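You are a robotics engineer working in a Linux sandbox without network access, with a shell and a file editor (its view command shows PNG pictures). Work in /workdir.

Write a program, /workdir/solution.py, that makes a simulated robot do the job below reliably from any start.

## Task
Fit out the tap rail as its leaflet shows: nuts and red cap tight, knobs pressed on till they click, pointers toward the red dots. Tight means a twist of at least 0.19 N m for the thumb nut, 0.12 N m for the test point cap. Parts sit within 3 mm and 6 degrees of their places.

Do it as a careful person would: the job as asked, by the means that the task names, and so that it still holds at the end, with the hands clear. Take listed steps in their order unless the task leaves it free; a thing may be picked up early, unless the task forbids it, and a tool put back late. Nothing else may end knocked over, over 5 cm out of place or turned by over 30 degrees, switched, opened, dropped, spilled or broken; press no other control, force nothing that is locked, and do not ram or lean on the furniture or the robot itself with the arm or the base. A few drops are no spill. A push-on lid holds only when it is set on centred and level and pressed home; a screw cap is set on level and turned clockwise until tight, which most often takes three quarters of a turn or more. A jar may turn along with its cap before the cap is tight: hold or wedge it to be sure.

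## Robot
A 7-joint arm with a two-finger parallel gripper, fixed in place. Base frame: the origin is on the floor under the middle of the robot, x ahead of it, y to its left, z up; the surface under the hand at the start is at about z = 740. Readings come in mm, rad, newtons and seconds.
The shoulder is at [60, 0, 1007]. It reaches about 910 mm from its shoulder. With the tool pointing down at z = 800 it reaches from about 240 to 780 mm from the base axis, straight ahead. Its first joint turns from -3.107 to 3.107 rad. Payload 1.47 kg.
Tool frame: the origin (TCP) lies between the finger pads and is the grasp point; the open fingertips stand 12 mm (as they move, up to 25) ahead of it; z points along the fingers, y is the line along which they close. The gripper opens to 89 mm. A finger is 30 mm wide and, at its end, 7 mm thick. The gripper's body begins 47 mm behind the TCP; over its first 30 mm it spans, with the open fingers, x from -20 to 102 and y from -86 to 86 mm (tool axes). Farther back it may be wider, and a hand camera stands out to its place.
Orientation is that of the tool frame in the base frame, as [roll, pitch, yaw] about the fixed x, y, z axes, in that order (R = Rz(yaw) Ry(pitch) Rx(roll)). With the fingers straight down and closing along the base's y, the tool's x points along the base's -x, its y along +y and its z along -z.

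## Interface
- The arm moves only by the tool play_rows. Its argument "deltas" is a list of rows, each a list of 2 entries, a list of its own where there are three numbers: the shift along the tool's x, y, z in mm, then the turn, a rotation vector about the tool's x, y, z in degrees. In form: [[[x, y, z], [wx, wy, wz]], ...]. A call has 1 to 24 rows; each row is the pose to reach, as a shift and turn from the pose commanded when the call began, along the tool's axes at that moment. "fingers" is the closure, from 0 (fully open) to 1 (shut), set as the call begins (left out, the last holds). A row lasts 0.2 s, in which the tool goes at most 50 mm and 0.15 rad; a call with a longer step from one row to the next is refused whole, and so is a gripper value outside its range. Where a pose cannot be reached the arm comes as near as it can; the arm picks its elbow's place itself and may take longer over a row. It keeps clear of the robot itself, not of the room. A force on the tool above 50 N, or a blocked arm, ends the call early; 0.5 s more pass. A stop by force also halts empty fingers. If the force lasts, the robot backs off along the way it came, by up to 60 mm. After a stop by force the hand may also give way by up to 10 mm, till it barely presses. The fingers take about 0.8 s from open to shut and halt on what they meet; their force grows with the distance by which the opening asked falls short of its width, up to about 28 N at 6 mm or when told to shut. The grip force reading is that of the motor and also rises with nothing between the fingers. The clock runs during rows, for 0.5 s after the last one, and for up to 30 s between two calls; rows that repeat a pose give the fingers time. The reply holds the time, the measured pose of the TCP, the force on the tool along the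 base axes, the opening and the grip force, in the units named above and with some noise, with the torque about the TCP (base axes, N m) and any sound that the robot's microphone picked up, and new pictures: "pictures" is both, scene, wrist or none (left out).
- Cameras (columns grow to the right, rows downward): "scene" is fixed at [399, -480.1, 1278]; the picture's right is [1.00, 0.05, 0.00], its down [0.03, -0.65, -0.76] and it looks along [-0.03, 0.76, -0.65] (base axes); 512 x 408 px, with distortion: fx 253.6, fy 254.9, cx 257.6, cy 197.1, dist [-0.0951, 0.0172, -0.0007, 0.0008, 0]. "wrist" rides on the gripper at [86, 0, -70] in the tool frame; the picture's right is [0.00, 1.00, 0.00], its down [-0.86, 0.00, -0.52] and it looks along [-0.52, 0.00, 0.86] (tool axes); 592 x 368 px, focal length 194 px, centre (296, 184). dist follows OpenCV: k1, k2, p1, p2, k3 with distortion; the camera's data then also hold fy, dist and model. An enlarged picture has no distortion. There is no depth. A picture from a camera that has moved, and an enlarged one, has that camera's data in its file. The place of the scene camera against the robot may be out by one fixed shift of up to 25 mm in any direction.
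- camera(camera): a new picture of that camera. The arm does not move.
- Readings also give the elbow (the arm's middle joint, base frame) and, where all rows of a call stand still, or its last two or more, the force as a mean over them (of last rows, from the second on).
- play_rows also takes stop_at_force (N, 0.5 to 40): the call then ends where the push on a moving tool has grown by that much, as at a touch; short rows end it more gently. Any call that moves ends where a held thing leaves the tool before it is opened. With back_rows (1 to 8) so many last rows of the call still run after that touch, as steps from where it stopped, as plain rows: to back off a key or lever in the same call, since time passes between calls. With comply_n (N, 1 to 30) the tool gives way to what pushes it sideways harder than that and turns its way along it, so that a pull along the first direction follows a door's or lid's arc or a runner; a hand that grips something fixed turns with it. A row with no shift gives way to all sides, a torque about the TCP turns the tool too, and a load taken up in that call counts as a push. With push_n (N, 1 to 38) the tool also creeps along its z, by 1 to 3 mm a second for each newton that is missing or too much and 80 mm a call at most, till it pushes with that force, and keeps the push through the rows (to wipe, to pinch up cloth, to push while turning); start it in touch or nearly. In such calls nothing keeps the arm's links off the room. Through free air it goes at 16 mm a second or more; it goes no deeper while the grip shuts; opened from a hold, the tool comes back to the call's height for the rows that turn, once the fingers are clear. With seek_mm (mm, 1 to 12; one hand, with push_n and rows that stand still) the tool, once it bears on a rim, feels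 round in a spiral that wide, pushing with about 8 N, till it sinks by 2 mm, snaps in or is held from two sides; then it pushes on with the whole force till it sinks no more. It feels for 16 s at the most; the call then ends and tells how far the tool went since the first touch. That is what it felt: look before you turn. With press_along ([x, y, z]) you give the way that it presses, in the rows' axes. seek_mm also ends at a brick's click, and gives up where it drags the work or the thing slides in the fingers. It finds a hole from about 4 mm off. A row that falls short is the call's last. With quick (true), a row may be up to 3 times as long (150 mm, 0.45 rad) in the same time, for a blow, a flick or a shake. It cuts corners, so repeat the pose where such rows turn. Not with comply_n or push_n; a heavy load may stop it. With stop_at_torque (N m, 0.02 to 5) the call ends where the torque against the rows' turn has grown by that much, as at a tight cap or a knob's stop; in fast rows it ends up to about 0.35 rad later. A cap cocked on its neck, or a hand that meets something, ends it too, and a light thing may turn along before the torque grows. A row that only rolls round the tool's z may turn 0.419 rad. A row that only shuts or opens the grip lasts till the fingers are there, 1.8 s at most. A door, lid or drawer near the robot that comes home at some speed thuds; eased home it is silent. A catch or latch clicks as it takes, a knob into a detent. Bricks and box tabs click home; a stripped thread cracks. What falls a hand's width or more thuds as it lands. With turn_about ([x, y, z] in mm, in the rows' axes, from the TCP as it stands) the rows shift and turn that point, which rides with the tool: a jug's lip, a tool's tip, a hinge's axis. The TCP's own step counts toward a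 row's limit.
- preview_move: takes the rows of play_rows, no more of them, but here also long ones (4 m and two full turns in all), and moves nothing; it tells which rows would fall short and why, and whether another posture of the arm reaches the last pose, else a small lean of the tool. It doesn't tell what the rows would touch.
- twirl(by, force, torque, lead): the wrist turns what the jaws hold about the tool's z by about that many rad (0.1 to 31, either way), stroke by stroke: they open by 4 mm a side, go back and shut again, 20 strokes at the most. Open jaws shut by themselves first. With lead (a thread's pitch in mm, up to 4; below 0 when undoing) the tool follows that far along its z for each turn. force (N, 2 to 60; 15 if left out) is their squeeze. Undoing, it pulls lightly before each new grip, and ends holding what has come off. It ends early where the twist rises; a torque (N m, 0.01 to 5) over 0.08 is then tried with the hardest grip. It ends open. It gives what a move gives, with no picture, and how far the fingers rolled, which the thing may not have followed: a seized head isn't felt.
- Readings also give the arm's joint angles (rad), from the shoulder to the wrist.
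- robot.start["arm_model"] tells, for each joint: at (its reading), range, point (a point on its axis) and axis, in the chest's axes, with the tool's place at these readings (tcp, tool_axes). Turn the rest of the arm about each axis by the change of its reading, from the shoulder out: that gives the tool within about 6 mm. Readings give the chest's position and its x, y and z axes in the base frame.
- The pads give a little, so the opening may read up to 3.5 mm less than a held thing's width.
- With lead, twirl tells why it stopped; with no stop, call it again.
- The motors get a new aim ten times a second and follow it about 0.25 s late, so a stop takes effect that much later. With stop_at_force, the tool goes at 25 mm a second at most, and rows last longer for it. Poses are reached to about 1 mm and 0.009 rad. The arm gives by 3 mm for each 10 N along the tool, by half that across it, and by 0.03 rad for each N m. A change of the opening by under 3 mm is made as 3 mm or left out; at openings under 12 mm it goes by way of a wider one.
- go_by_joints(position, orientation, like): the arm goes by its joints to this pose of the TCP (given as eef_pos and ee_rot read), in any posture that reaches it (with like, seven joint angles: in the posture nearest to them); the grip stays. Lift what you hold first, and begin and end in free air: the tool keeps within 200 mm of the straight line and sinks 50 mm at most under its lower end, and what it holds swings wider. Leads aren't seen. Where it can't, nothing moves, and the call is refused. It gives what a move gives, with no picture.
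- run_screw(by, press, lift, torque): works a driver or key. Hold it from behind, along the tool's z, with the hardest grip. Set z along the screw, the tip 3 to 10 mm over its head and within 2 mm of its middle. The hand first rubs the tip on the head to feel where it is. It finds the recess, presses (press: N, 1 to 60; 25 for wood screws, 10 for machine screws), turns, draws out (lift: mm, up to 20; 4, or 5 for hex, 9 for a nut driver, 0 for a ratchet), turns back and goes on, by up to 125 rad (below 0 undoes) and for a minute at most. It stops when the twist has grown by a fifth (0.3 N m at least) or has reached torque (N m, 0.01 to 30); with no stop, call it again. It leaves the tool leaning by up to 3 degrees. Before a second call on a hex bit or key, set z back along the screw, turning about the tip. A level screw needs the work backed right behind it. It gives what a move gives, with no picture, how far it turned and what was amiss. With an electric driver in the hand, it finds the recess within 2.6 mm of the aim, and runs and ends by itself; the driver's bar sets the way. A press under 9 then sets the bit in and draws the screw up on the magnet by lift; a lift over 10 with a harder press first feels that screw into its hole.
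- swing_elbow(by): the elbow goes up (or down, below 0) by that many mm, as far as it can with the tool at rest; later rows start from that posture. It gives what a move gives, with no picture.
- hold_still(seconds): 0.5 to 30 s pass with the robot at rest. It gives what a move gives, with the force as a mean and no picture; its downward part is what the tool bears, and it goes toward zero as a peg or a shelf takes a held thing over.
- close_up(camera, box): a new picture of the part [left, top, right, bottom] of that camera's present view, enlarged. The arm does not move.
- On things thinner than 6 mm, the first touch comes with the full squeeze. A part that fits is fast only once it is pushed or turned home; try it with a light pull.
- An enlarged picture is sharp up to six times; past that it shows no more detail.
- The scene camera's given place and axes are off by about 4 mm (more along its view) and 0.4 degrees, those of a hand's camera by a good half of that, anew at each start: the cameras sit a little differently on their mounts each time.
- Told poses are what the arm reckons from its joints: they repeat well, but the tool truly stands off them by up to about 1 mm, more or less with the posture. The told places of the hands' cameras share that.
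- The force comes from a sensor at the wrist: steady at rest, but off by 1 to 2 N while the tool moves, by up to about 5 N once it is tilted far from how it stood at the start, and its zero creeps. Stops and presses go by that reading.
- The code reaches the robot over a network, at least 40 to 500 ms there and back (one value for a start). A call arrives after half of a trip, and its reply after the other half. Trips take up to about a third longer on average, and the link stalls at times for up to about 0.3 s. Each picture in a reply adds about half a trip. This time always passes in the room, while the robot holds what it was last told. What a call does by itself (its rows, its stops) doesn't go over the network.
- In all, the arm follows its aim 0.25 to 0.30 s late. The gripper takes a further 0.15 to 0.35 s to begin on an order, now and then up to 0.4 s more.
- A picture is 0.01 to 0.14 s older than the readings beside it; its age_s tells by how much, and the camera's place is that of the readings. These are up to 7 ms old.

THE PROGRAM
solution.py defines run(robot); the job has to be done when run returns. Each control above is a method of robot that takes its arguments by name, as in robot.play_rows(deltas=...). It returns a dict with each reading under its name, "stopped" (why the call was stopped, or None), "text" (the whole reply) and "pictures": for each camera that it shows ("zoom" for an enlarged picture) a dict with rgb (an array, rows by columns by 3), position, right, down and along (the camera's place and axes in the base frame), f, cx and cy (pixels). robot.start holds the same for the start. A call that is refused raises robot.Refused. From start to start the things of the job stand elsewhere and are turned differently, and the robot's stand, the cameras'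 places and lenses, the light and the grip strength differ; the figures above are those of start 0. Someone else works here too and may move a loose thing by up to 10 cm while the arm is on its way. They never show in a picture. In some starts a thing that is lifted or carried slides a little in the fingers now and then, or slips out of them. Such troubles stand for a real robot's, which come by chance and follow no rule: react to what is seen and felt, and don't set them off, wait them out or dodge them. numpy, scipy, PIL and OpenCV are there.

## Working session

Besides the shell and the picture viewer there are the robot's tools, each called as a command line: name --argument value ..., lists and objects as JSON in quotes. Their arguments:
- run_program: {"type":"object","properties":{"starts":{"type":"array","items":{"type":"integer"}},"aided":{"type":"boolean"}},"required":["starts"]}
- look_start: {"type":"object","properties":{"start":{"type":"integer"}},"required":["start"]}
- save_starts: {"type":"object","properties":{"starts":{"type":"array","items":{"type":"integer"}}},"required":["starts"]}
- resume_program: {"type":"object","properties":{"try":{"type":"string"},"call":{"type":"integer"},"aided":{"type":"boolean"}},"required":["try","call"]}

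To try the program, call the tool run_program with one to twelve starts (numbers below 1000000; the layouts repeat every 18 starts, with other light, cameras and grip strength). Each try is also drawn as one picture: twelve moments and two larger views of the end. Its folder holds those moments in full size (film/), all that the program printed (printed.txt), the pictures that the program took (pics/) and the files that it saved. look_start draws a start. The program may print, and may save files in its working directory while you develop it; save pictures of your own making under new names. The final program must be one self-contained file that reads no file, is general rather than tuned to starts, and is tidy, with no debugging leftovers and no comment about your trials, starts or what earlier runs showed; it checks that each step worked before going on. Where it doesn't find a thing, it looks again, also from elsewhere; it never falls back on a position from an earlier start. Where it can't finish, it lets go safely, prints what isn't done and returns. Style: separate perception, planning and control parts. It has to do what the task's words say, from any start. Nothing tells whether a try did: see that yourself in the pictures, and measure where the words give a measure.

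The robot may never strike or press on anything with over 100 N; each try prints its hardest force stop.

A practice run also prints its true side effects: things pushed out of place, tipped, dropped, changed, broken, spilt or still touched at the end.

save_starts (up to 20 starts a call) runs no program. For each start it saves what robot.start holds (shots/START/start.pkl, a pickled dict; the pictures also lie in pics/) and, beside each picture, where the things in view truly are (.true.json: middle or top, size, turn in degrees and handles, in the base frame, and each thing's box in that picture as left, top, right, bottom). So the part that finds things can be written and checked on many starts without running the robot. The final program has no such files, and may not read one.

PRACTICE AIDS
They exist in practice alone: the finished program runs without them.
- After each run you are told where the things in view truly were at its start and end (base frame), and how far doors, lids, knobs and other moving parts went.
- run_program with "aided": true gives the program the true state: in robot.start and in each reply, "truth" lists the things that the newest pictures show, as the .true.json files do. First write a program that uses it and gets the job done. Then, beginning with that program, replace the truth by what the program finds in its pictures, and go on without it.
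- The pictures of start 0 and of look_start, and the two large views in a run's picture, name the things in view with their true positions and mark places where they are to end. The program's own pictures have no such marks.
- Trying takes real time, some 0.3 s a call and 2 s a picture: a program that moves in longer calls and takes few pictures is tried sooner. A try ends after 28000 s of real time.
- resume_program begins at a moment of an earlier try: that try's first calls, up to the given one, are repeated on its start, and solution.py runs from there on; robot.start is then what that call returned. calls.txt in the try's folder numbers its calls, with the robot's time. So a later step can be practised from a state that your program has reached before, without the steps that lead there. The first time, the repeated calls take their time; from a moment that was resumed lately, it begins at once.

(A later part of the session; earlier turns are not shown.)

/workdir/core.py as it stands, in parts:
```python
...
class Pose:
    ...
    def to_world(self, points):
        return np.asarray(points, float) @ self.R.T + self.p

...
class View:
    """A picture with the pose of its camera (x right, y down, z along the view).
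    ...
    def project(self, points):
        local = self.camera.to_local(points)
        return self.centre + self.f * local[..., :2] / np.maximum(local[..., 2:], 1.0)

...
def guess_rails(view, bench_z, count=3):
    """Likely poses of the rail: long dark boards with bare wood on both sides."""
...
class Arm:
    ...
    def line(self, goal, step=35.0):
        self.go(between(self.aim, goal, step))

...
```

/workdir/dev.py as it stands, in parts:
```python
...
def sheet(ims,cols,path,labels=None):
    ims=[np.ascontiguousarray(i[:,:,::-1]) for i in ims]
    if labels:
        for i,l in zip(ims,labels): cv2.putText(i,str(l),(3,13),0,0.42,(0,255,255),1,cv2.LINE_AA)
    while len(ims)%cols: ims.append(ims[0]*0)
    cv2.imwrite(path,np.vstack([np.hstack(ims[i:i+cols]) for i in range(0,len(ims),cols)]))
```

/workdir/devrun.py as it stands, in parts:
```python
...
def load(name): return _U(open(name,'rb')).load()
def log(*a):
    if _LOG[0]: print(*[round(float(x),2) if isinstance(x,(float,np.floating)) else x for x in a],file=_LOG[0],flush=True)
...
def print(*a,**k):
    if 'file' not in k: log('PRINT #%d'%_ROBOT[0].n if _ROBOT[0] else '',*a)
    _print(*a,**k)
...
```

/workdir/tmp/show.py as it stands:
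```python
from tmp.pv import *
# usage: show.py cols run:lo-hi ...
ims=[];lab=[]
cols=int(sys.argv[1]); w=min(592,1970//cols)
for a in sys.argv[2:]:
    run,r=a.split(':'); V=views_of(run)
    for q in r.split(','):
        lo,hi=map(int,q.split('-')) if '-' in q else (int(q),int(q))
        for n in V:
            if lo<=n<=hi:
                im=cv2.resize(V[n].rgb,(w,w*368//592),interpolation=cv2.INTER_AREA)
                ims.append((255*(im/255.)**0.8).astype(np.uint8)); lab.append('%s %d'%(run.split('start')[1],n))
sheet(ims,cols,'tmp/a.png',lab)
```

View /workdir/tmp/a.png

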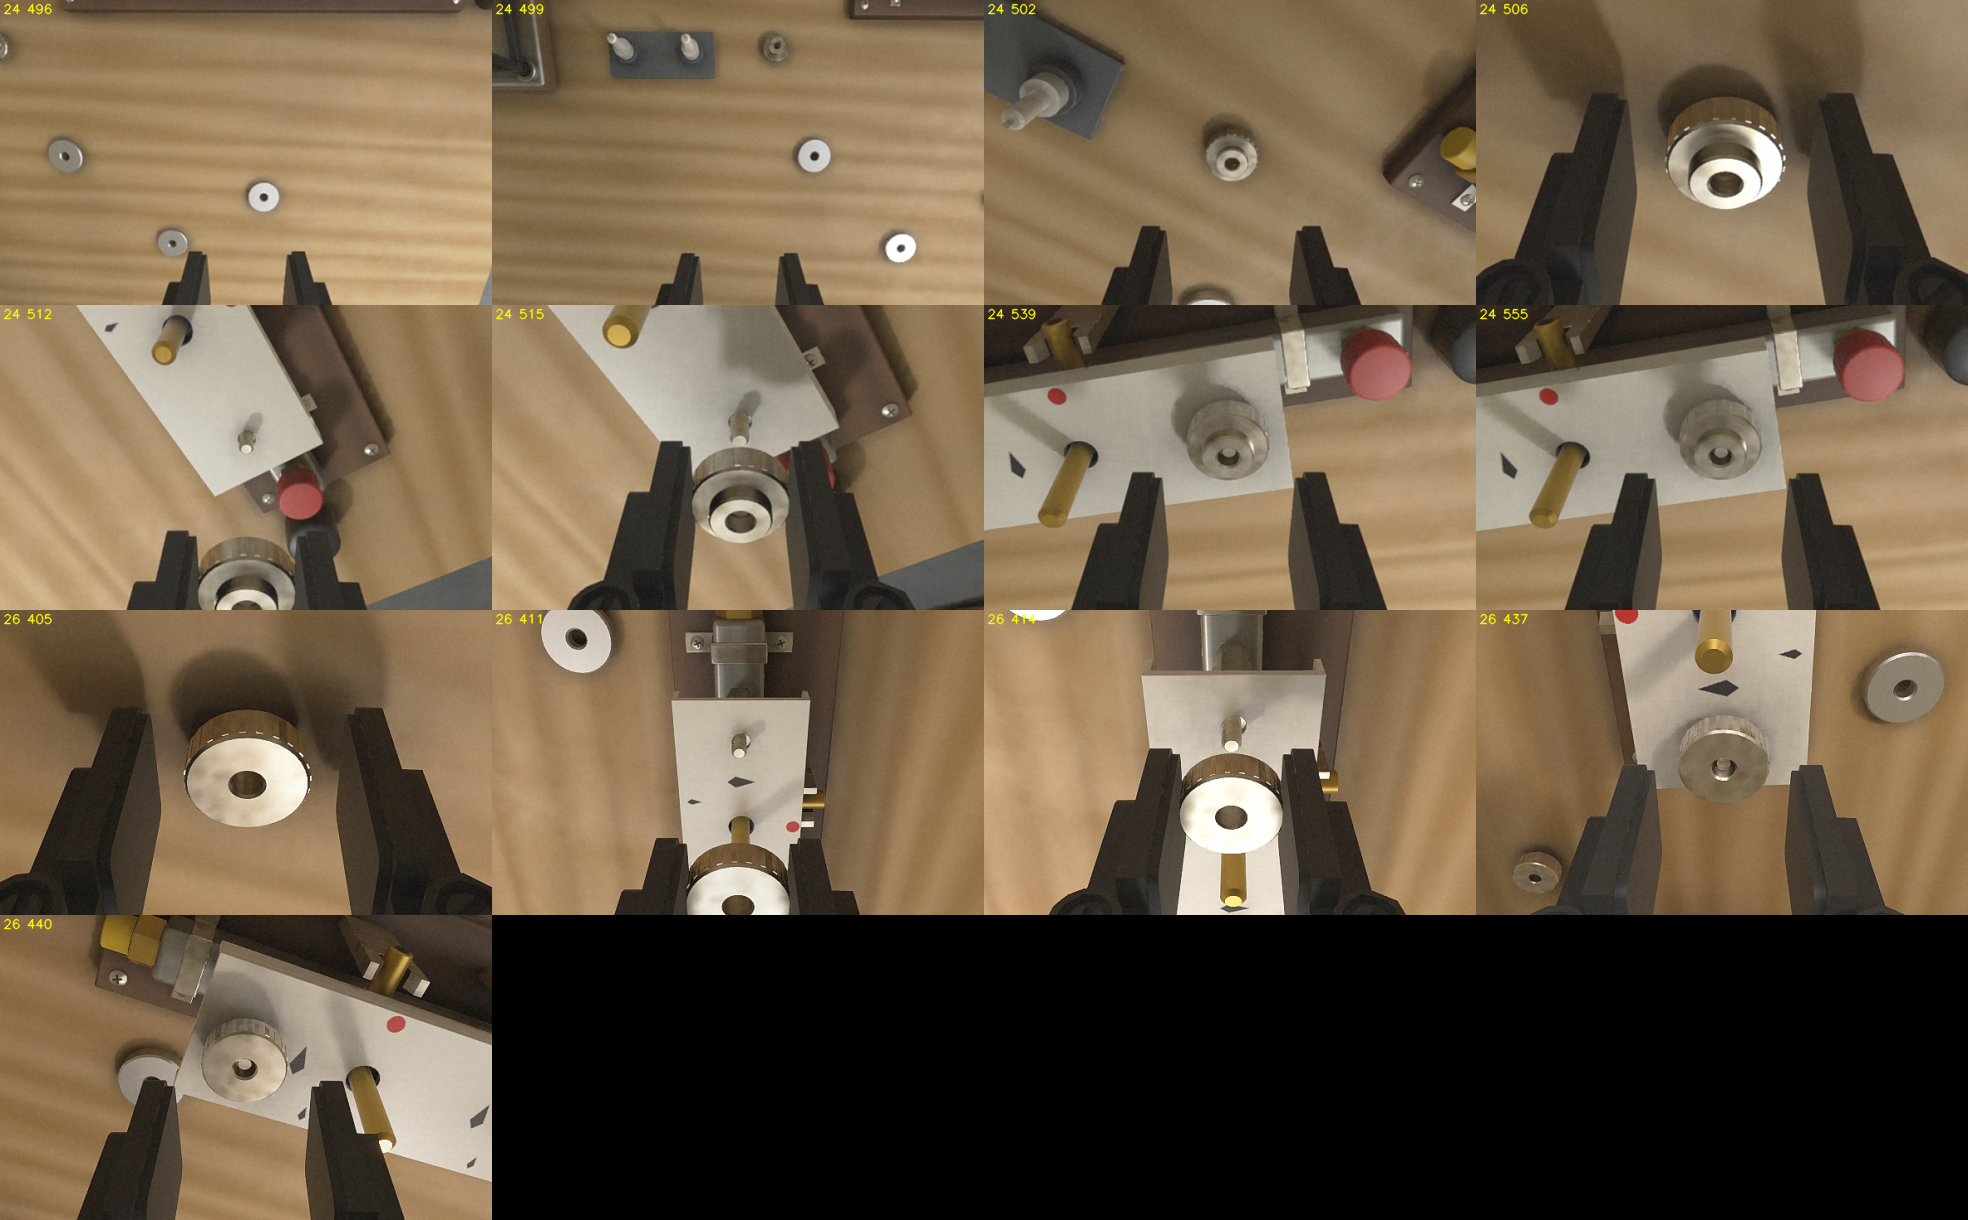

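```bash
cd /workdir; head -3 runs/029_start18/calls.txt | cut -c1-200; for e in 029_start18:196 029_start19:169 029_start19:233 029_start21:327 029_start22:148 029_start22:301 029_start22:495 029_start24:126 029_start24:139 029_start24:438 029_start28:295 029_start28:428 028_start17:298; do r=${e%:*}; n=${e#*:}; echo "== $e"; grep -E "^ *($((n-2))|$((n-1))|$n|$((n+1)))\b" runs/$r/calls.txt | cut -c1-170; grep -B2 -A1 "STOP #$n " runs/$r/log.txt | grep -v STOP | cut -c1-110; done
```

```text
1 4.5 s go_by_joints
2 5.5 s play_rows
3 5.6 s close_up
== 029_start18:196
194 377.9 s play_rows
195 379.2 s play_rows
196 381.0 s play_rows
197 385.8 s play_rows
   sight_held 0.44 [0.16 0.49 0.05] -0.0 | free 0.5 [-1.5   0.38  1.76] [ 0.63 -1.02  0.  ]
   sight_pin [-0.3   0.23 -0.28]
PRINT #196 seal at x = 70 on the rail: stopped in row 7: the held thing left the tool; the commanded pose is n
== 029_start19:169
167 370.3 s play_rows
168 371.8 s play_rows
169 373.9 s play_rows
170 377.9 s play_rows
   sight_held 0.39 [0.13 0.8  0.03] 0.0 | free 0.41 [-1.32  0.56  1.5 ] [ 1.63 -1.36  0.  ]
   sight_pin [-0.62 -0.04 -1.25]
PRINT #169 seal at x = 0 on the rail: stopped in row 6: the held thing left the tool; the commanded pose is no
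== 029_start19:233
231 483.9 s play_rows
232 486.1 s play_rows
233 487.1 s play_rows
234 489.4 s play_rows
   look_at seal [521.99 163.64] -> 0.73 [ 0.16 -0.43 -0.35] 0.0
   grasp gap 15.2 2.5 [ 0.08  0.   28.19] foot z -0.89
PRINT #233 seal at x = 70 on the rail: the arm did not arrive: stopped in row 1: the held thing left the tool;
== 029_start21:327
325 564.5 s play_rows
326 565.5 s play_rows
327 566.9 s play_rows
328 570.1 s play_rows
   next_move spark switch direct grip 0 lean 0 clear 39.94 11.51
   look_at spark switch [718.34 -62.65] -> 0.78 [ 0.33  1.07 -0.26] -0.27
PRINT #327 spark switch at x = -70 on the rail: the arm did not arrive: stopped in row 5: the held thing left 
== 029_start22:148
146 346.9 s play_rows
147 349.4 s play_rows
148 350.9 s play_rows
149 356.2 s play_rows
   sight_held 0.58 [0.03 0.44 0.08] -0.0 | free 0.65 [-2.06  0.39  2.15] [ 0.25 -1.88  0.  ]
   sight_pin [-0.13  0.18 -0.37]
PRINT #148 seal at x = 0 on the rail: stopped in row 4: the held thing left the tool; the commanded pose is no
== 029_start22:301
299 684.0 s play_rows
300 684.5 s close_up
301 687.1 s play_rows
302 688.5 s play_rows
   next_move seal direct grip 0 lean 0 clear 28.87 27.19
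   look_at seal [ 370.06 -477.95] -> 0.79 [ 0.35 -0.54 -0.15] 0.0
   grasp gap 16.3 1.1 [-0.13  0.   28.75] foot z -1.46
== 029_start22:495
493 1068.4 s play_rows
494 1069.8 s play_rows
495 1071.8 s play_rows
496 1074.4 s play_rows
   next_move control panel direct grip 0 lean 0 clear 5.7 33.4
   look_at control panel [ 193.04 -661.26] -> 0.92 [-0.23  0.05  0.48] 0.01
PRINT #495 control panel at x = 0 on the rail: the arm did not arrive: stopped in row 5: the held thing left t
== 029_start24:126
124 264.7 s play_rows
125 266.1 s play_rows
126 268.4 s play_rows
127 269.8 s play_rows
   sight_pin [ 0.29  0.26 -0.28]
   insert [ 0.04  0.1  -2.73]
   press 26 over floor 13.04 left [ 0.41 -0.78  0.69]
== 029_start24:139
137 284.1 s play_rows
138 285.6 s play_rows
139 288.4 s play_rows
140 289.4 s play_rows
   press 26 over floor 13.04 left [ 0.41 -0.78  0.69]
   press 43 over floor 7.94 left [ 0.91 -1.18  1.79]
== 029_start24:438
436 727.8 s play_rows
437 728.9 s play_rows
438 730.4 s play_rows
439 736.2 s play_rows
   next_move thumb nut direct grip 0 lean 0 clear 47.26 49.9
   look_at thumb nut [550.78 247.43] -> 0.77 [-0.08  0.15 -0.41] -0.0
PRINT #438 thumb nut at x = -112 on the rail: the arm did not arrive: stopped in row 6: the held thing left th
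== 029_start28:295
293 529.9 s play_rows
294 531.0 s play_rows
295 532.5 s play_rows
296 533.7 s play_rows
   next_move tap direct grip 0 lean 0 clear 35.65 23.62
   look_at tap [612.96 340.28] -> 0.65 [0.97 0.91 0.22] 0.62
PRINT #295 tap at x = 70 on the rail: the arm did not arrive: stopped in row 5: the held thing left the tool; 
== 029_start28:428
426 753.1 s play_rows
427 755.4 s play_rows
428 756.7 s play_rows
429 757.5 s play_rows
   grasp gap 54.0 27.8 [ 4.52  0.   25.6 ] foot z -0.98
   sight_held 0.82 [-0.11 -0.14  0.22] -0.01 | free 0.82 [-0.11 -0.13  0.24] [-0.49  0.07  0.02]
PRINT #428 control panel at x = 0 on the rail: stopped in row 4: the held thing left the tool; the commanded p
== 028_start17:298
296 501.5 s play_rows
297 503.3 s play_rows
298 504.7 s play_rows
299 505.5 s play_rows
   look_at tap [548.3  235.03] -> 0.56 [-1.38 -0.91  0.05] -0.48
   grasp gap 8.0 28.5 [-0.86  0.   55.86] foot z -1.36
    HEARD #298 thud
```

```bash
cd /workdir; ./py tmp/show.py 5 029_start18:190-215 029_start19:163-185 029_start22:142-160 029_start24:108-165 029_start28:420-430; awk '/SEAT 1 /{f=1} /SEAT 2 /{f=0} f' runs/029_start24/log.txt | cut -c1-150;  awk '/SEAT 2 /{f=1} /SEAT 3 /{f=0} f' runs/029_start22/log.txt | cut -c1-150
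```

```text
SEAT 1 seal at x = -70 on the rail call 90 t 215.0 real 337 j [ 0.01  0.63 -0.36  1.59  0.26  0.98  0.87]
   next_move seal direct grip 0 lean 0 clear 10.32 60.0
   look_at seal [569.73 -63.19] -> 0.76 [ 1.22  1.06 -0.1 ] -0.0
   grasp gap 16.7 1.1 [-1.35  0.   28.98] foot z -1.69
   sight_held 0.63 [-0.33  0.28 -0.05] 0.0 | free 0.66 [-0.75  0.32  0.13] [-0.37 -1.96  0.01]
   sight_pin [ 0.29  0.26 -0.28]
   insert [ 0.04  0.1  -2.73]
    STOP #126 play_rows stopped in row 5: the held thing left the tool; the commanded pose is now the measured one
   press 26 over floor 13.04 left [ 0.41 -0.78  0.69]
    STOP #139 play_rows stopped in row 9: the held thing left the tool; the commanded pose is now the measured one
   press 43 over floor 7.94 left [ 0.91 -1.18  1.79]
   sight_seated 0.71 [-0.22 -0.17  8.31] 0.0
PRINT #142 seal at x = -70 on the rail: it is not in its place
   sight_seated 0.69 [-0.32 -0.25  8.15] 0.0
   press 26 over floor 2.64 left [-0.14 -0.15  0.6 ]
   sight_seated 0.63 [ 0.2   0.19 -0.47] 0.0
SEAT 2 seal at x = 0 on the rail call 128 t 314.0 real 390 j [-1.34  0.46 -0.01  1.84 -0.    0.85 -0.47]
   next_move seal direct grip 0 lean 0 clear 52.16 21.14
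   look_at seal [ 372.56 -581.36] -> 0.77 [-0.24 -0.69 -0.11] 0.0
   grasp gap 16.3 1.2 [-0.55  0.   28.53] foot z -1.23
   sight_held 0.58 [0.03 0.44 0.08] -0.0 | free 0.65 [-2.06  0.39  2.15] [ 0.25 -1.88  0.  ]
   sight_pin [-0.13  0.18 -0.37]
    STOP #148 play_rows stopped in row 4: the held thing left the tool; the commanded pose is now the measured one
PRINT #148 seal at x = 0 on the rail: stopped in row 4: the held thing left the tool; the commanded pose is now the measured one
   sight_seated 0.11 [-0.03 -0.01  9.59] -0.0
   next_move seal direct grip 0 lean 0 clear 51.76 21.14
   look_at seal [ 372.33 -582.05] -> 0.77 [ 1.13 -1.95  0.23] -0.0
   grasp gap 16.3 2.3 [-0.6  0.  28.5] foot z -1.21
   sight_held 0.62 [-0.03  0.22  0.04] -0.0 | free 0.65 [-1.24  0.29  1.16] [-0.32 -1.65 -0.  ]
   sight_pin [-0.47  0.26 -0.32]
   insert [ 0.4  -0.18 15.24]
   press 26 over floor 2.43 left [ 0.65 -0.32  0.56]
   sight_seated 0.68 [ 0.08  0.11 -1.15] 0.0
```

View /workdir/tmp/a.png

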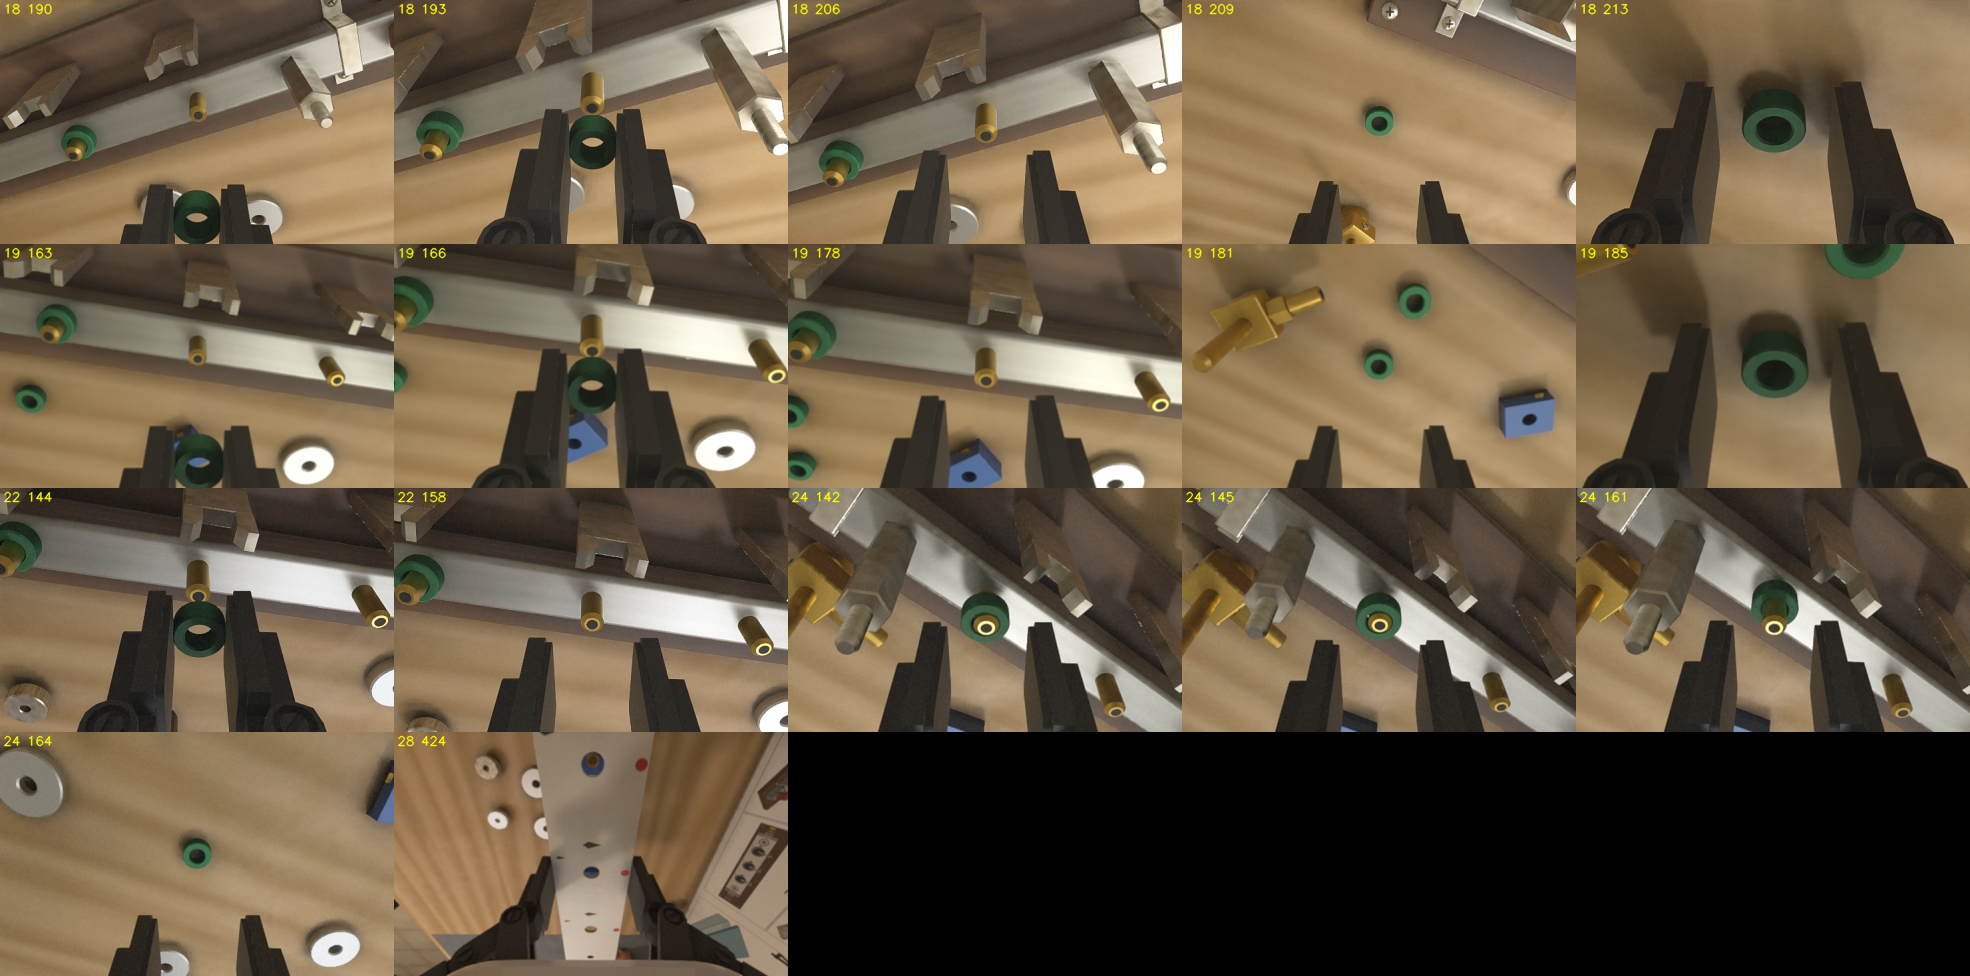

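```bash
cd /workdir; cat > tmp/t.py <<'E'
import re,glob,numpy as np
np.set_printoptions(precision=2,suppress=True,linewidth=170)
from collections import defaultdict
D=defaultdict(list)
for f in sorted(glob.glob('runs/02[89]_*/log.txt')):
    kind=None
    for l in open(f):
        if l.startswith('SEAT'): kind=l.split(' at ')[0].split(' ',2)[2]
        w=l.split()
        if w and w[0] in('sight_held','sight_seated','insert','sight_pin','grasp'):
            v=[float(x) for x in re.findall(r'-?\d+\.\d*',l)]
            D[w[0],kind].append(v)
            if w[0]=='sight_held' and (abs(v[1])>0.7 or abs(v[3])>.5 or (abs(v[4])>1.5 and kind!='knob')): print(f[5:16],kind,l.strip())
for k in sorted(D):
    a=np.array(D[k]); print(k,len(a),'med',np.median(a,0),'\n      lo',a.min(0),'hi',a.max(0)) if k[0] in('sight_seated','insert') else 0
E
python3 tmp/t.py; ./py tmp/show.py 5 029_start27:0-10 029_start26:455-498; cat runs/029_start27/log.txt | cut -c1-100
```

```text
029_start18 seal sight_held 0.63 [0.71 0.15 0.09] 0.0 | free 0.69 [-1.22  0.2   1.95] [-0.5  -1.68 -0.01]
029_start18 tap sight_held 0.54 [ 0.88 -0.17  0.03] -0.82 | free 0.59 [ 0.38 -0.16 -1.23] [-0.2  -2.35  1.  ]
029_start18 tap sight_held 0.56 [0.97 0.02 0.03] 0.02 | free 0.57 [ 0.22 -0.1  -0.22] [ 0.29 -1.54 -0.01]
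029_start19 tap sight_held 0.52 [ 0.72 -0.17  0.02] -0.84 | free 0.56 [ 0.1   0.02 -0.69] [-0.36 -2.    0.83]
029_start19 thumb nut sight_held 0.66 [1.47 0.08 0.25] -0.0 | free 0.76 [-0.24  0.11  1.84] [ 0.01 -0.96 -0.01]
029_start20 tap sight_held 0.51 [ 0.77 -0.37  0.02] -0.21 | free 0.54 [ 0.29 -0.53 -0.29] [ 0.82 -1.16 -0.04]
029_start23 tap sight_held 0.45 [-0.17 -0.54 -0.01] -1.57 | free 0.49 [-0.4  -0.5  -0.34] [-0.29 -1.94  2.21]
029_start24 tap sight_held 0.51 [ 1.18 -0.13  0.02] 1.7 | free 0.52 [ 0.81 -0.18  0.3 ] [ 0.94 -0.33 -2.31]
029_start25 tap sight_held 0.51 [ 0.83 -0.11  0.  ] -0.34 | free 0.55 [ 0.24 -0.09 -0.93] [-0.5  -1.93  0.64]
029_start26 tap sight_held 0.49 [0.72 0.24 0.01] -0.52 | free 0.5 [ 0.28 -0.06 -0.03] [ 0.52 -0.77  0.8 ]
('insert', 'bezel') 25 med [0.03 0.33 0.22] 
      lo [-0.47 -0.28 -0.34] hi [0.46 0.85 1.43]
('insert', 'control panel') 11 med [-0.18  0.22 -0.34] 
      lo [-0.7  -0.1  -0.56] hi [ 0.36  0.99 -0.11]
('insert', 'knob') 28 med [ 0.15 -0.07  1.35] 
      lo [-0.45 -1.65  0.94] hi [0.72 1.39 3.04]
('insert', 'red cap') 13 med [0.03 0.01 4.39] 
      lo [-0.46 -0.56  3.34] hi [0.62 0.72 5.  ]
('insert', 'seal') 39 med [ 0.16 -0.02 15.06] 
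      lo [-0.62 -0.77 -3.43] hi [ 0.58  0.62 16.63]
('insert', 'spark switch') 36 med [-0.02  0.28  0.38] 
      lo [-0.69 -0.34 -0.37] hi [0.71 0.58 1.04]
('insert', 'tap') 38 med [-0.14  0.08 -0.4 ] 
      lo [-0.65 -0.62 -1.32] hi [0.57 0.72 2.18]
('insert', 'thumb nut') 21 med [-0.32 -0.05  6.04] 
      lo [-1.15 -0.46 -5.48] hi [1.61 0.82 7.76]
('sight_seated', 'bezel') 25 med [ 0.66  0.02  0.06 -0.09  0.  ] 
      lo [ 0.5  -0.32 -0.2  -1.05  0.  ] hi [0.77 0.52 0.45 0.82 0.  ]
('sight_seated', 'control panel') 11 med [ 0.92 -0.03  0.22 -0.16 -0.01] 
      lo [ 0.9  -0.25 -0.12 -0.62 -0.28] hi [0.95 0.17 0.47 0.45 0.2 ]
('sight_seated', 'knob') 37 med [ 0.71  0.04  0.15 -0.59 -4.67] 
      lo [  0.58  -0.38  -0.32  -1.59 -11.22] hi [0.81 0.3  0.74 0.51 1.66]
('sight_seated', 'red cap') 13 med [0.68 0.02 0.05 0.65 0.  ] 
      lo [ 0.59 -0.09 -0.35 -0.33  0.  ] hi [0.72 0.17 0.36 1.1  0.  ]
('sight_seated', 'seal') 44 med [ 0.68  0.08  0.1  -0.77  0.  ] 
      lo [ 0.09 -0.34 -0.25 -6.04 -0.  ] hi [ 0.77  0.32  0.31  9.59 -0.  ]
('sight_seated', 'spark switch') 36 med [ 0.67 -0.06  0.11 -0.06 -0.29] 
      lo [ 0.61 -0.69 -0.13 -0.74 -1.05] hi [0.77 0.49 0.24 1.07 0.29]
('sight_seated', 'tap') 38 med [ 0.64 -0.01  0.12 -0.23  0.01] 
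      lo [ 0.54 -0.65 -0.23 -1.05 -1.  ] hi [0.68 0.77 0.33 0.5  0.83]
('sight_seated', 'thumb nut') 24 med [ 0.6  -0.11  0.05  0.41  0.  ] 
      lo [ 0.51 -0.76 -0.35 -5.32  0.  ] hi [0.73 0.21 0.51 2.54 0.  ]
   fit_rail 0.14 [647.39 275.31 739.55]
   fit_rail 0.08 [602.31 373.83 740.68]
PRINT #6 Stopped: the rail was not found.
PRINT #6 Not done: red cap at x = 178 on the rail; seal at x = -70 on the rail; seal at x = 0 on the
```

View /workdir/tmp/a.png

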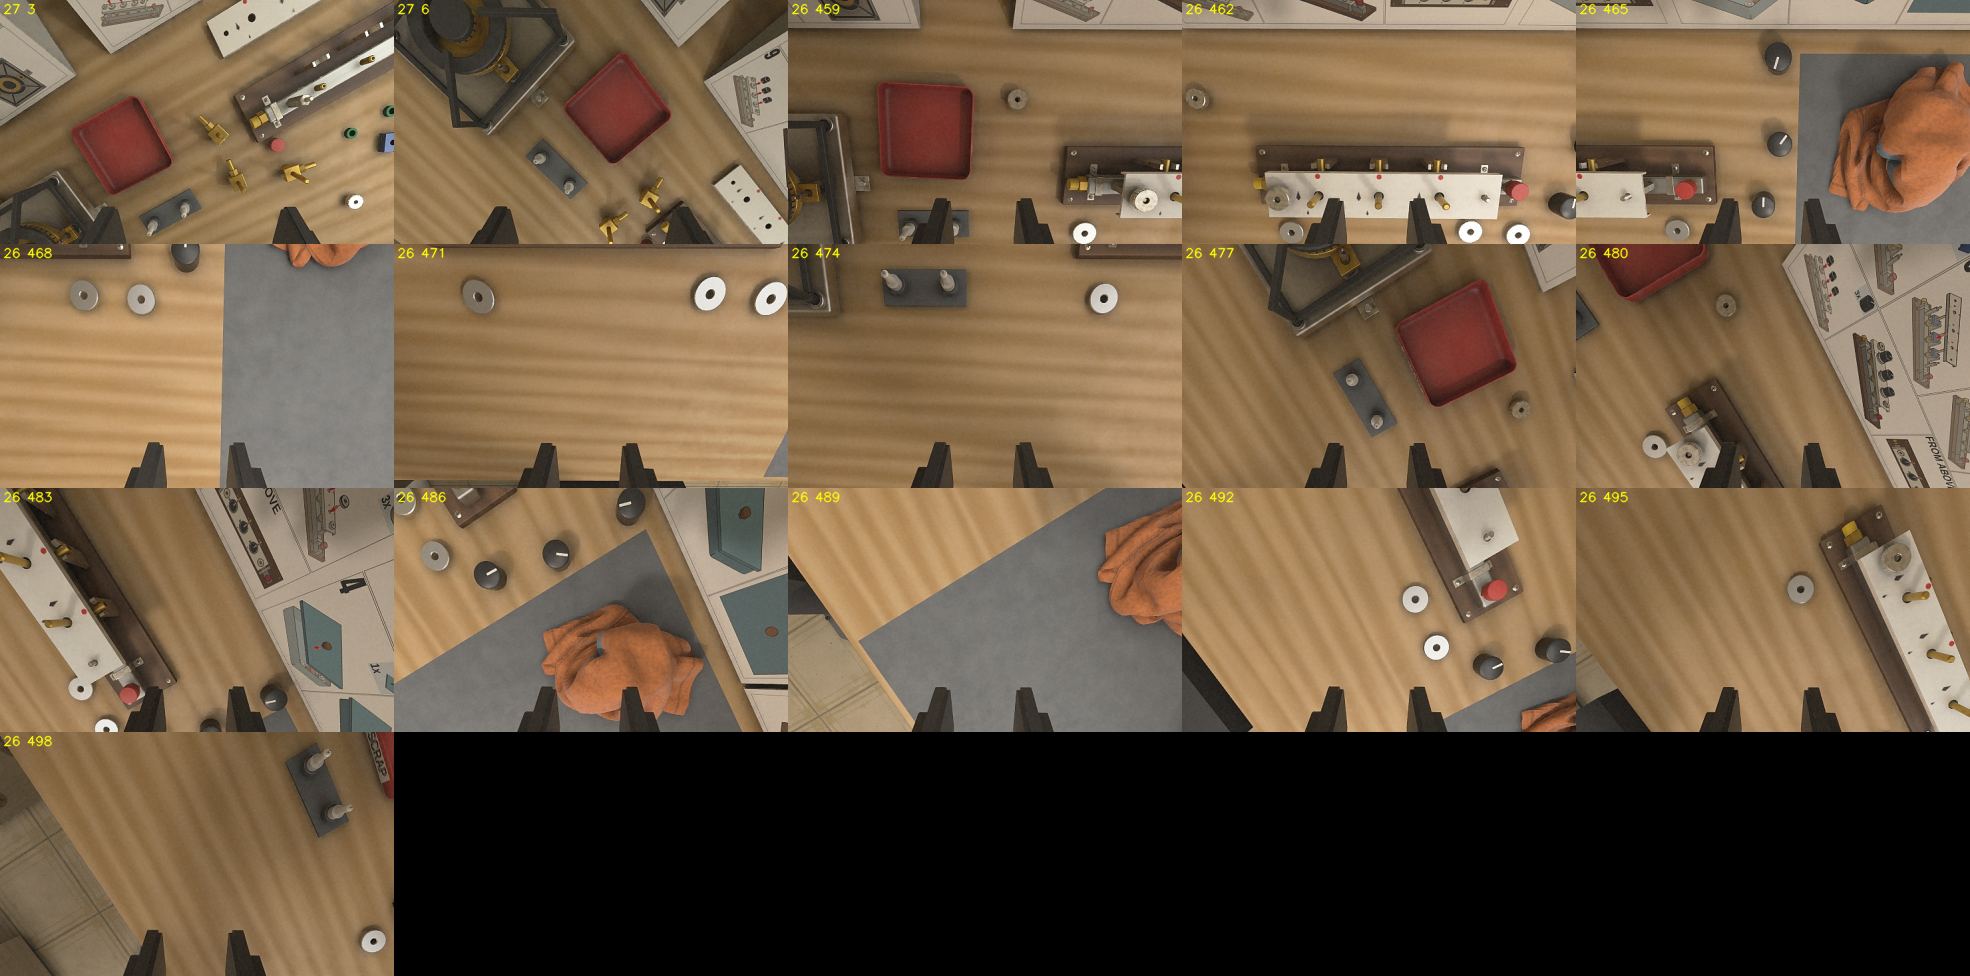

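```bash
cd /workdir; ls runs/029_start27/pics shots shots/9 shots/9/pics; cat shots/9/pics/*scene.true.json | head -c 900
```

```text
runs/029_start27/pics:
000_scene.json
000_scene.png
000_wrist.json
000_wrist.png
003_zoom.json
003_zoom.png
007_zoom.json
007_zoom.png

shots:
0
1
10
11
12
13
14
15
16
17
2
3
4
5
6
7
8
9

shots/9:
pics
start.pkl

shots/9/pics:
000_scene.json
000_scene.png
000_scene.true.json
000_wrist.json
000_wrist.png
000_wrist.true.json
{"time_s": 0.0, "things": [{"name": "tap seal", "centre": [495.0, 97.0, 744.0], "size": [18.0, 18.0, 8.0], "yaw": -111.0, "tilt": 0, "foot_top_z": [740.0, 748.0], "box": [296, 256, 303, 261]}, {"name": "gas tap", "centre": [533.0, 300.0, 776.0], "size": [24.0, 54.0, 72.0], "yaw": -96.0, "tilt": 0, "foot_top_z": [740.0, 812.0], "box": [230, 265, 247, 291]}, {"name": "spark switch", "centre": [449.0, 48.0, 746.0], "size": [31.0, 26.0, 13.0], "yaw": 156.0, "tilt": 0, "foot_top_z": [740.0, 753.0], "box": [316, 253, 330, 264]}, {"name": "bezel", "centre": [513.0, -22.0, 744.0], "size": [37.0, 37.0, 8.0], "yaw": -1.0, "tilt": 0, "foot_top_z": [740.0, 748.0], "box": [314, 236, 326, 244]}, {"name": "tap seal", "centre": [408.0, 257.0, 744.0], "size": [18.0, 18.0, 8.0], "yaw": -120.0, "tilt": 0, "foot_top_z": [740.0, 748.0], "box": [279, 298, 286, 306]}, {"name": "gas tap", "centre": [619.0, 296.
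```

save_starts --starts '[18,19,20,21,22,23,24,25,26,27,28,29,30,31,32,33,34,35]'

```text
shots/18: start.pkl, pics/000_scene.true.json, pics/000_wrist.true.json
shots/19: start.pkl, pics/000_scene.true.json, pics/000_wrist.true.json
shots/20: start.pkl, pics/000_scene.true.json, pics/000_wrist.true.json
shots/21: start.pkl, pics/000_scene.true.json, pics/000_wrist.true.json
shots/22: start.pkl, pics/000_scene.true.json, pics/000_wrist.true.json
shots/23: start.pkl, pics/000_scene.true.json, pics/000_wrist.true.json
shots/24: start.pkl, pics/000_scene.true.json, pics/000_wrist.true.json
shots/25: start.pkl, pics/000_scene.true.json, pics/000_wrist.true.json
shots/26: start.pkl, pics/000_scene.true.json, pics/000_wrist.true.json
shots/27: start.pkl, pics/000_scene.true.json, pics/000_wrist.true.json
shots/28: start.pkl, pics/000_scene.true.json, pics/000_wrist.true.json
shots/29: start.pkl, pics/000_scene.true.json, pics/000_wrist.true.json
shots/30: start.pkl, pics/000_scene.true.json, pics/000_wrist.true.json
shots/31: start.pkl, pics/000_scene.true.json, pics/000_wrist.true.json
shots/32: start.pkl, pics/000_scene.true.json, pics/000_wrist.true.json
shots/33: start.pkl, pics/000_scene.true.json, pics/000_wrist.true.json
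shots/34: start.pkl, pics/000_scene.true.json, pics/000_wrist.true.json
shots/35: start.pkl, pics/000_scene.true.json, pics/000_wrist.true.json
```

```bash
cd /workdir; cat > tmp/rails.py <<'E'
from tmp.pv import *
ims=[];lab=[]
for s in range(36):
    st=pickle.load(open('shots/%d/start.pkl'%s,'rb')); T=json.load(open('shots/%d/pics/000_scene.true.json'%s))['things']
    r=[t for t in T if 'rail' in t['name']][0]
    v=View(st['pictures']['scene'])
    g=guess_rails(v,740.,6)
    d=[int(np.linalg.norm(x.p[:2]-r['centre'][:2])) for x in g]
    print(s,r['centre'],r['yaw'],d)
    if d[0]>60 or s==9: ims.append(v.rgb); lab.append(s)
sheet(ims,3,'tmp/a.png',lab)
E
./py tmp/rails.py
```

```text
Traceback (most recent call last):
  File "/workdir/tmp/rails.py", line 5, in <module>
    r=[t for t in T if 'rail' in t['name']][0]
      ~~~~~~~~~~~~~~~~~~~~~~~~~~~~~~~~~~~~~^^^
IndexError: list index out of range
```

View /workdir/tmp/a.png

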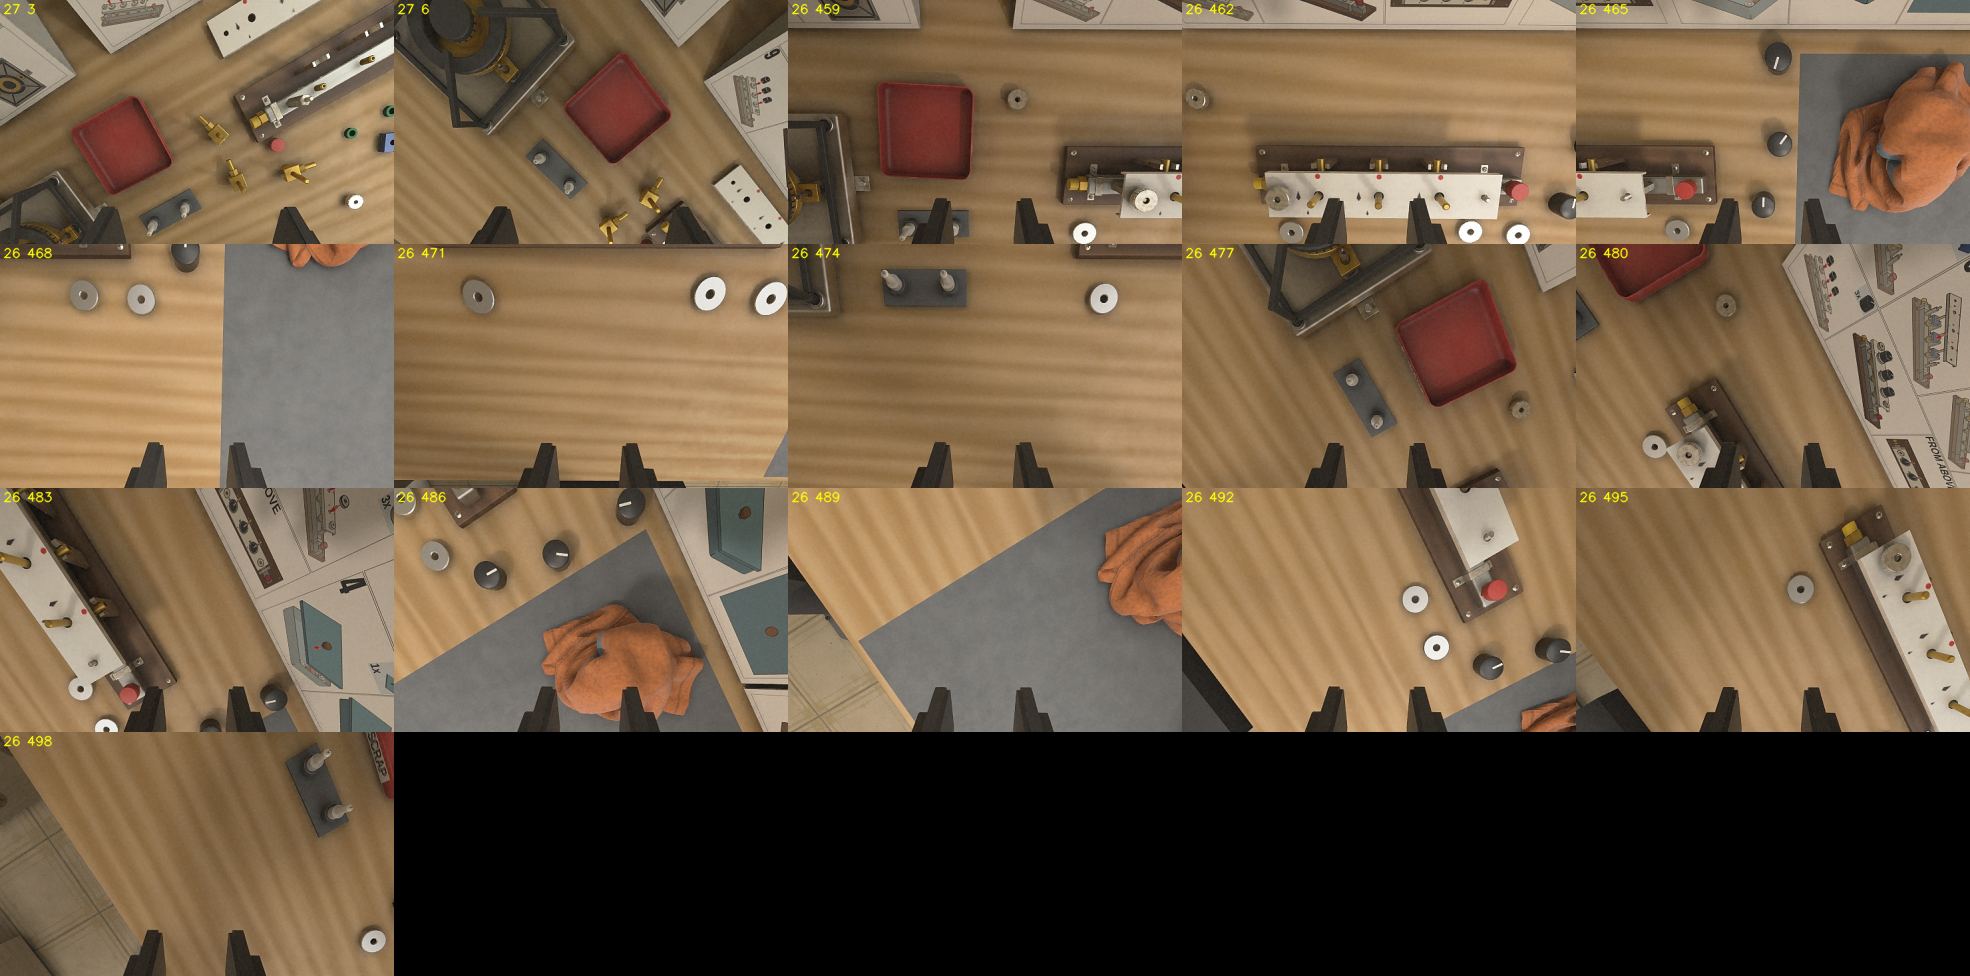

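```bash
cd /workdir; python3 -c "
import json
T=json.load(open('shots/27/pics/000_scene.true.json'))
print([k for k in T])
for t in T['things']: print(t['name'],t.get('centre'),t.get('size'),t.get('yaw'))
" | awk '!s[$1$2]++'; ls tmp | head -80
```

```text
['time_s', 'things']
tap seal [495.0, 97.0, 744.0] [18.0, 18.0, 8.0] -111.0
gas tap [533.0, 300.0, 776.0] [24.0, 54.0, 72.0] -96.0
spark switch [449.0, 48.0, 746.0] [31.0, 26.0, 13.0] 156.0
bezel [513.0, -22.0, 744.0] [37.0, 37.0, 8.0] -1.0
bezel [503.0, -78.0, 744.0] [37.0, 37.0, 8.0] -90.0
bezel [488.0, -155.0, 744.0] [37.0, 37.0, 8.0] 139.0
control panel [726.0, 93.0, 745.0] [270.0, 54.0, 11.0] -91.0
control knob [558.0, -244.0, 753.0] [34.0, 34.0, 26.0] 165.0
a.png
b.png
ba.py
c.png
c.py
c2.py
c3.py
d.py
d2.py
devrun_v1.py
dims.py
dims2.py
g.py
h0.npy
leaf.png
m.py
o1.txt
pv.py
rails.py
sc0.png
sc1.png
show.py
src_v1
t.py
tri.py
wr0.png
wr1.png
```

```bash
cd /workdir; cat > tmp/rails.py <<'E'
from tmp.pv import *
ims=[];lab=[]
for s in range(18,36):
    st=pickle.load(open('shots/%d/start.pkl'%s,'rb'))
    v=View(st['pictures']['scene'])
    g=guess_rails(v,740.,4)
    im=v.rgb.copy()
    for i,x in enumerate(g):
        a,b=v.project(x.to_world([[-190,0,10],[190,0,10]])).astype(int)
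        cv2.line(im,tuple(map(int,a)),tuple(map(int,b)),[(0,255,0),(0,255,255),(0,0,255),(255,0,255)][i],1)
    ims.append(cv2.resize(im[60:380,40:480],(330,240),interpolation=cv2.INTER_AREA)); lab.append(s)
sheet(ims,6,'tmp/a.png',lab)
E
./py tmp/rails.py
```

```text
(no output)
```

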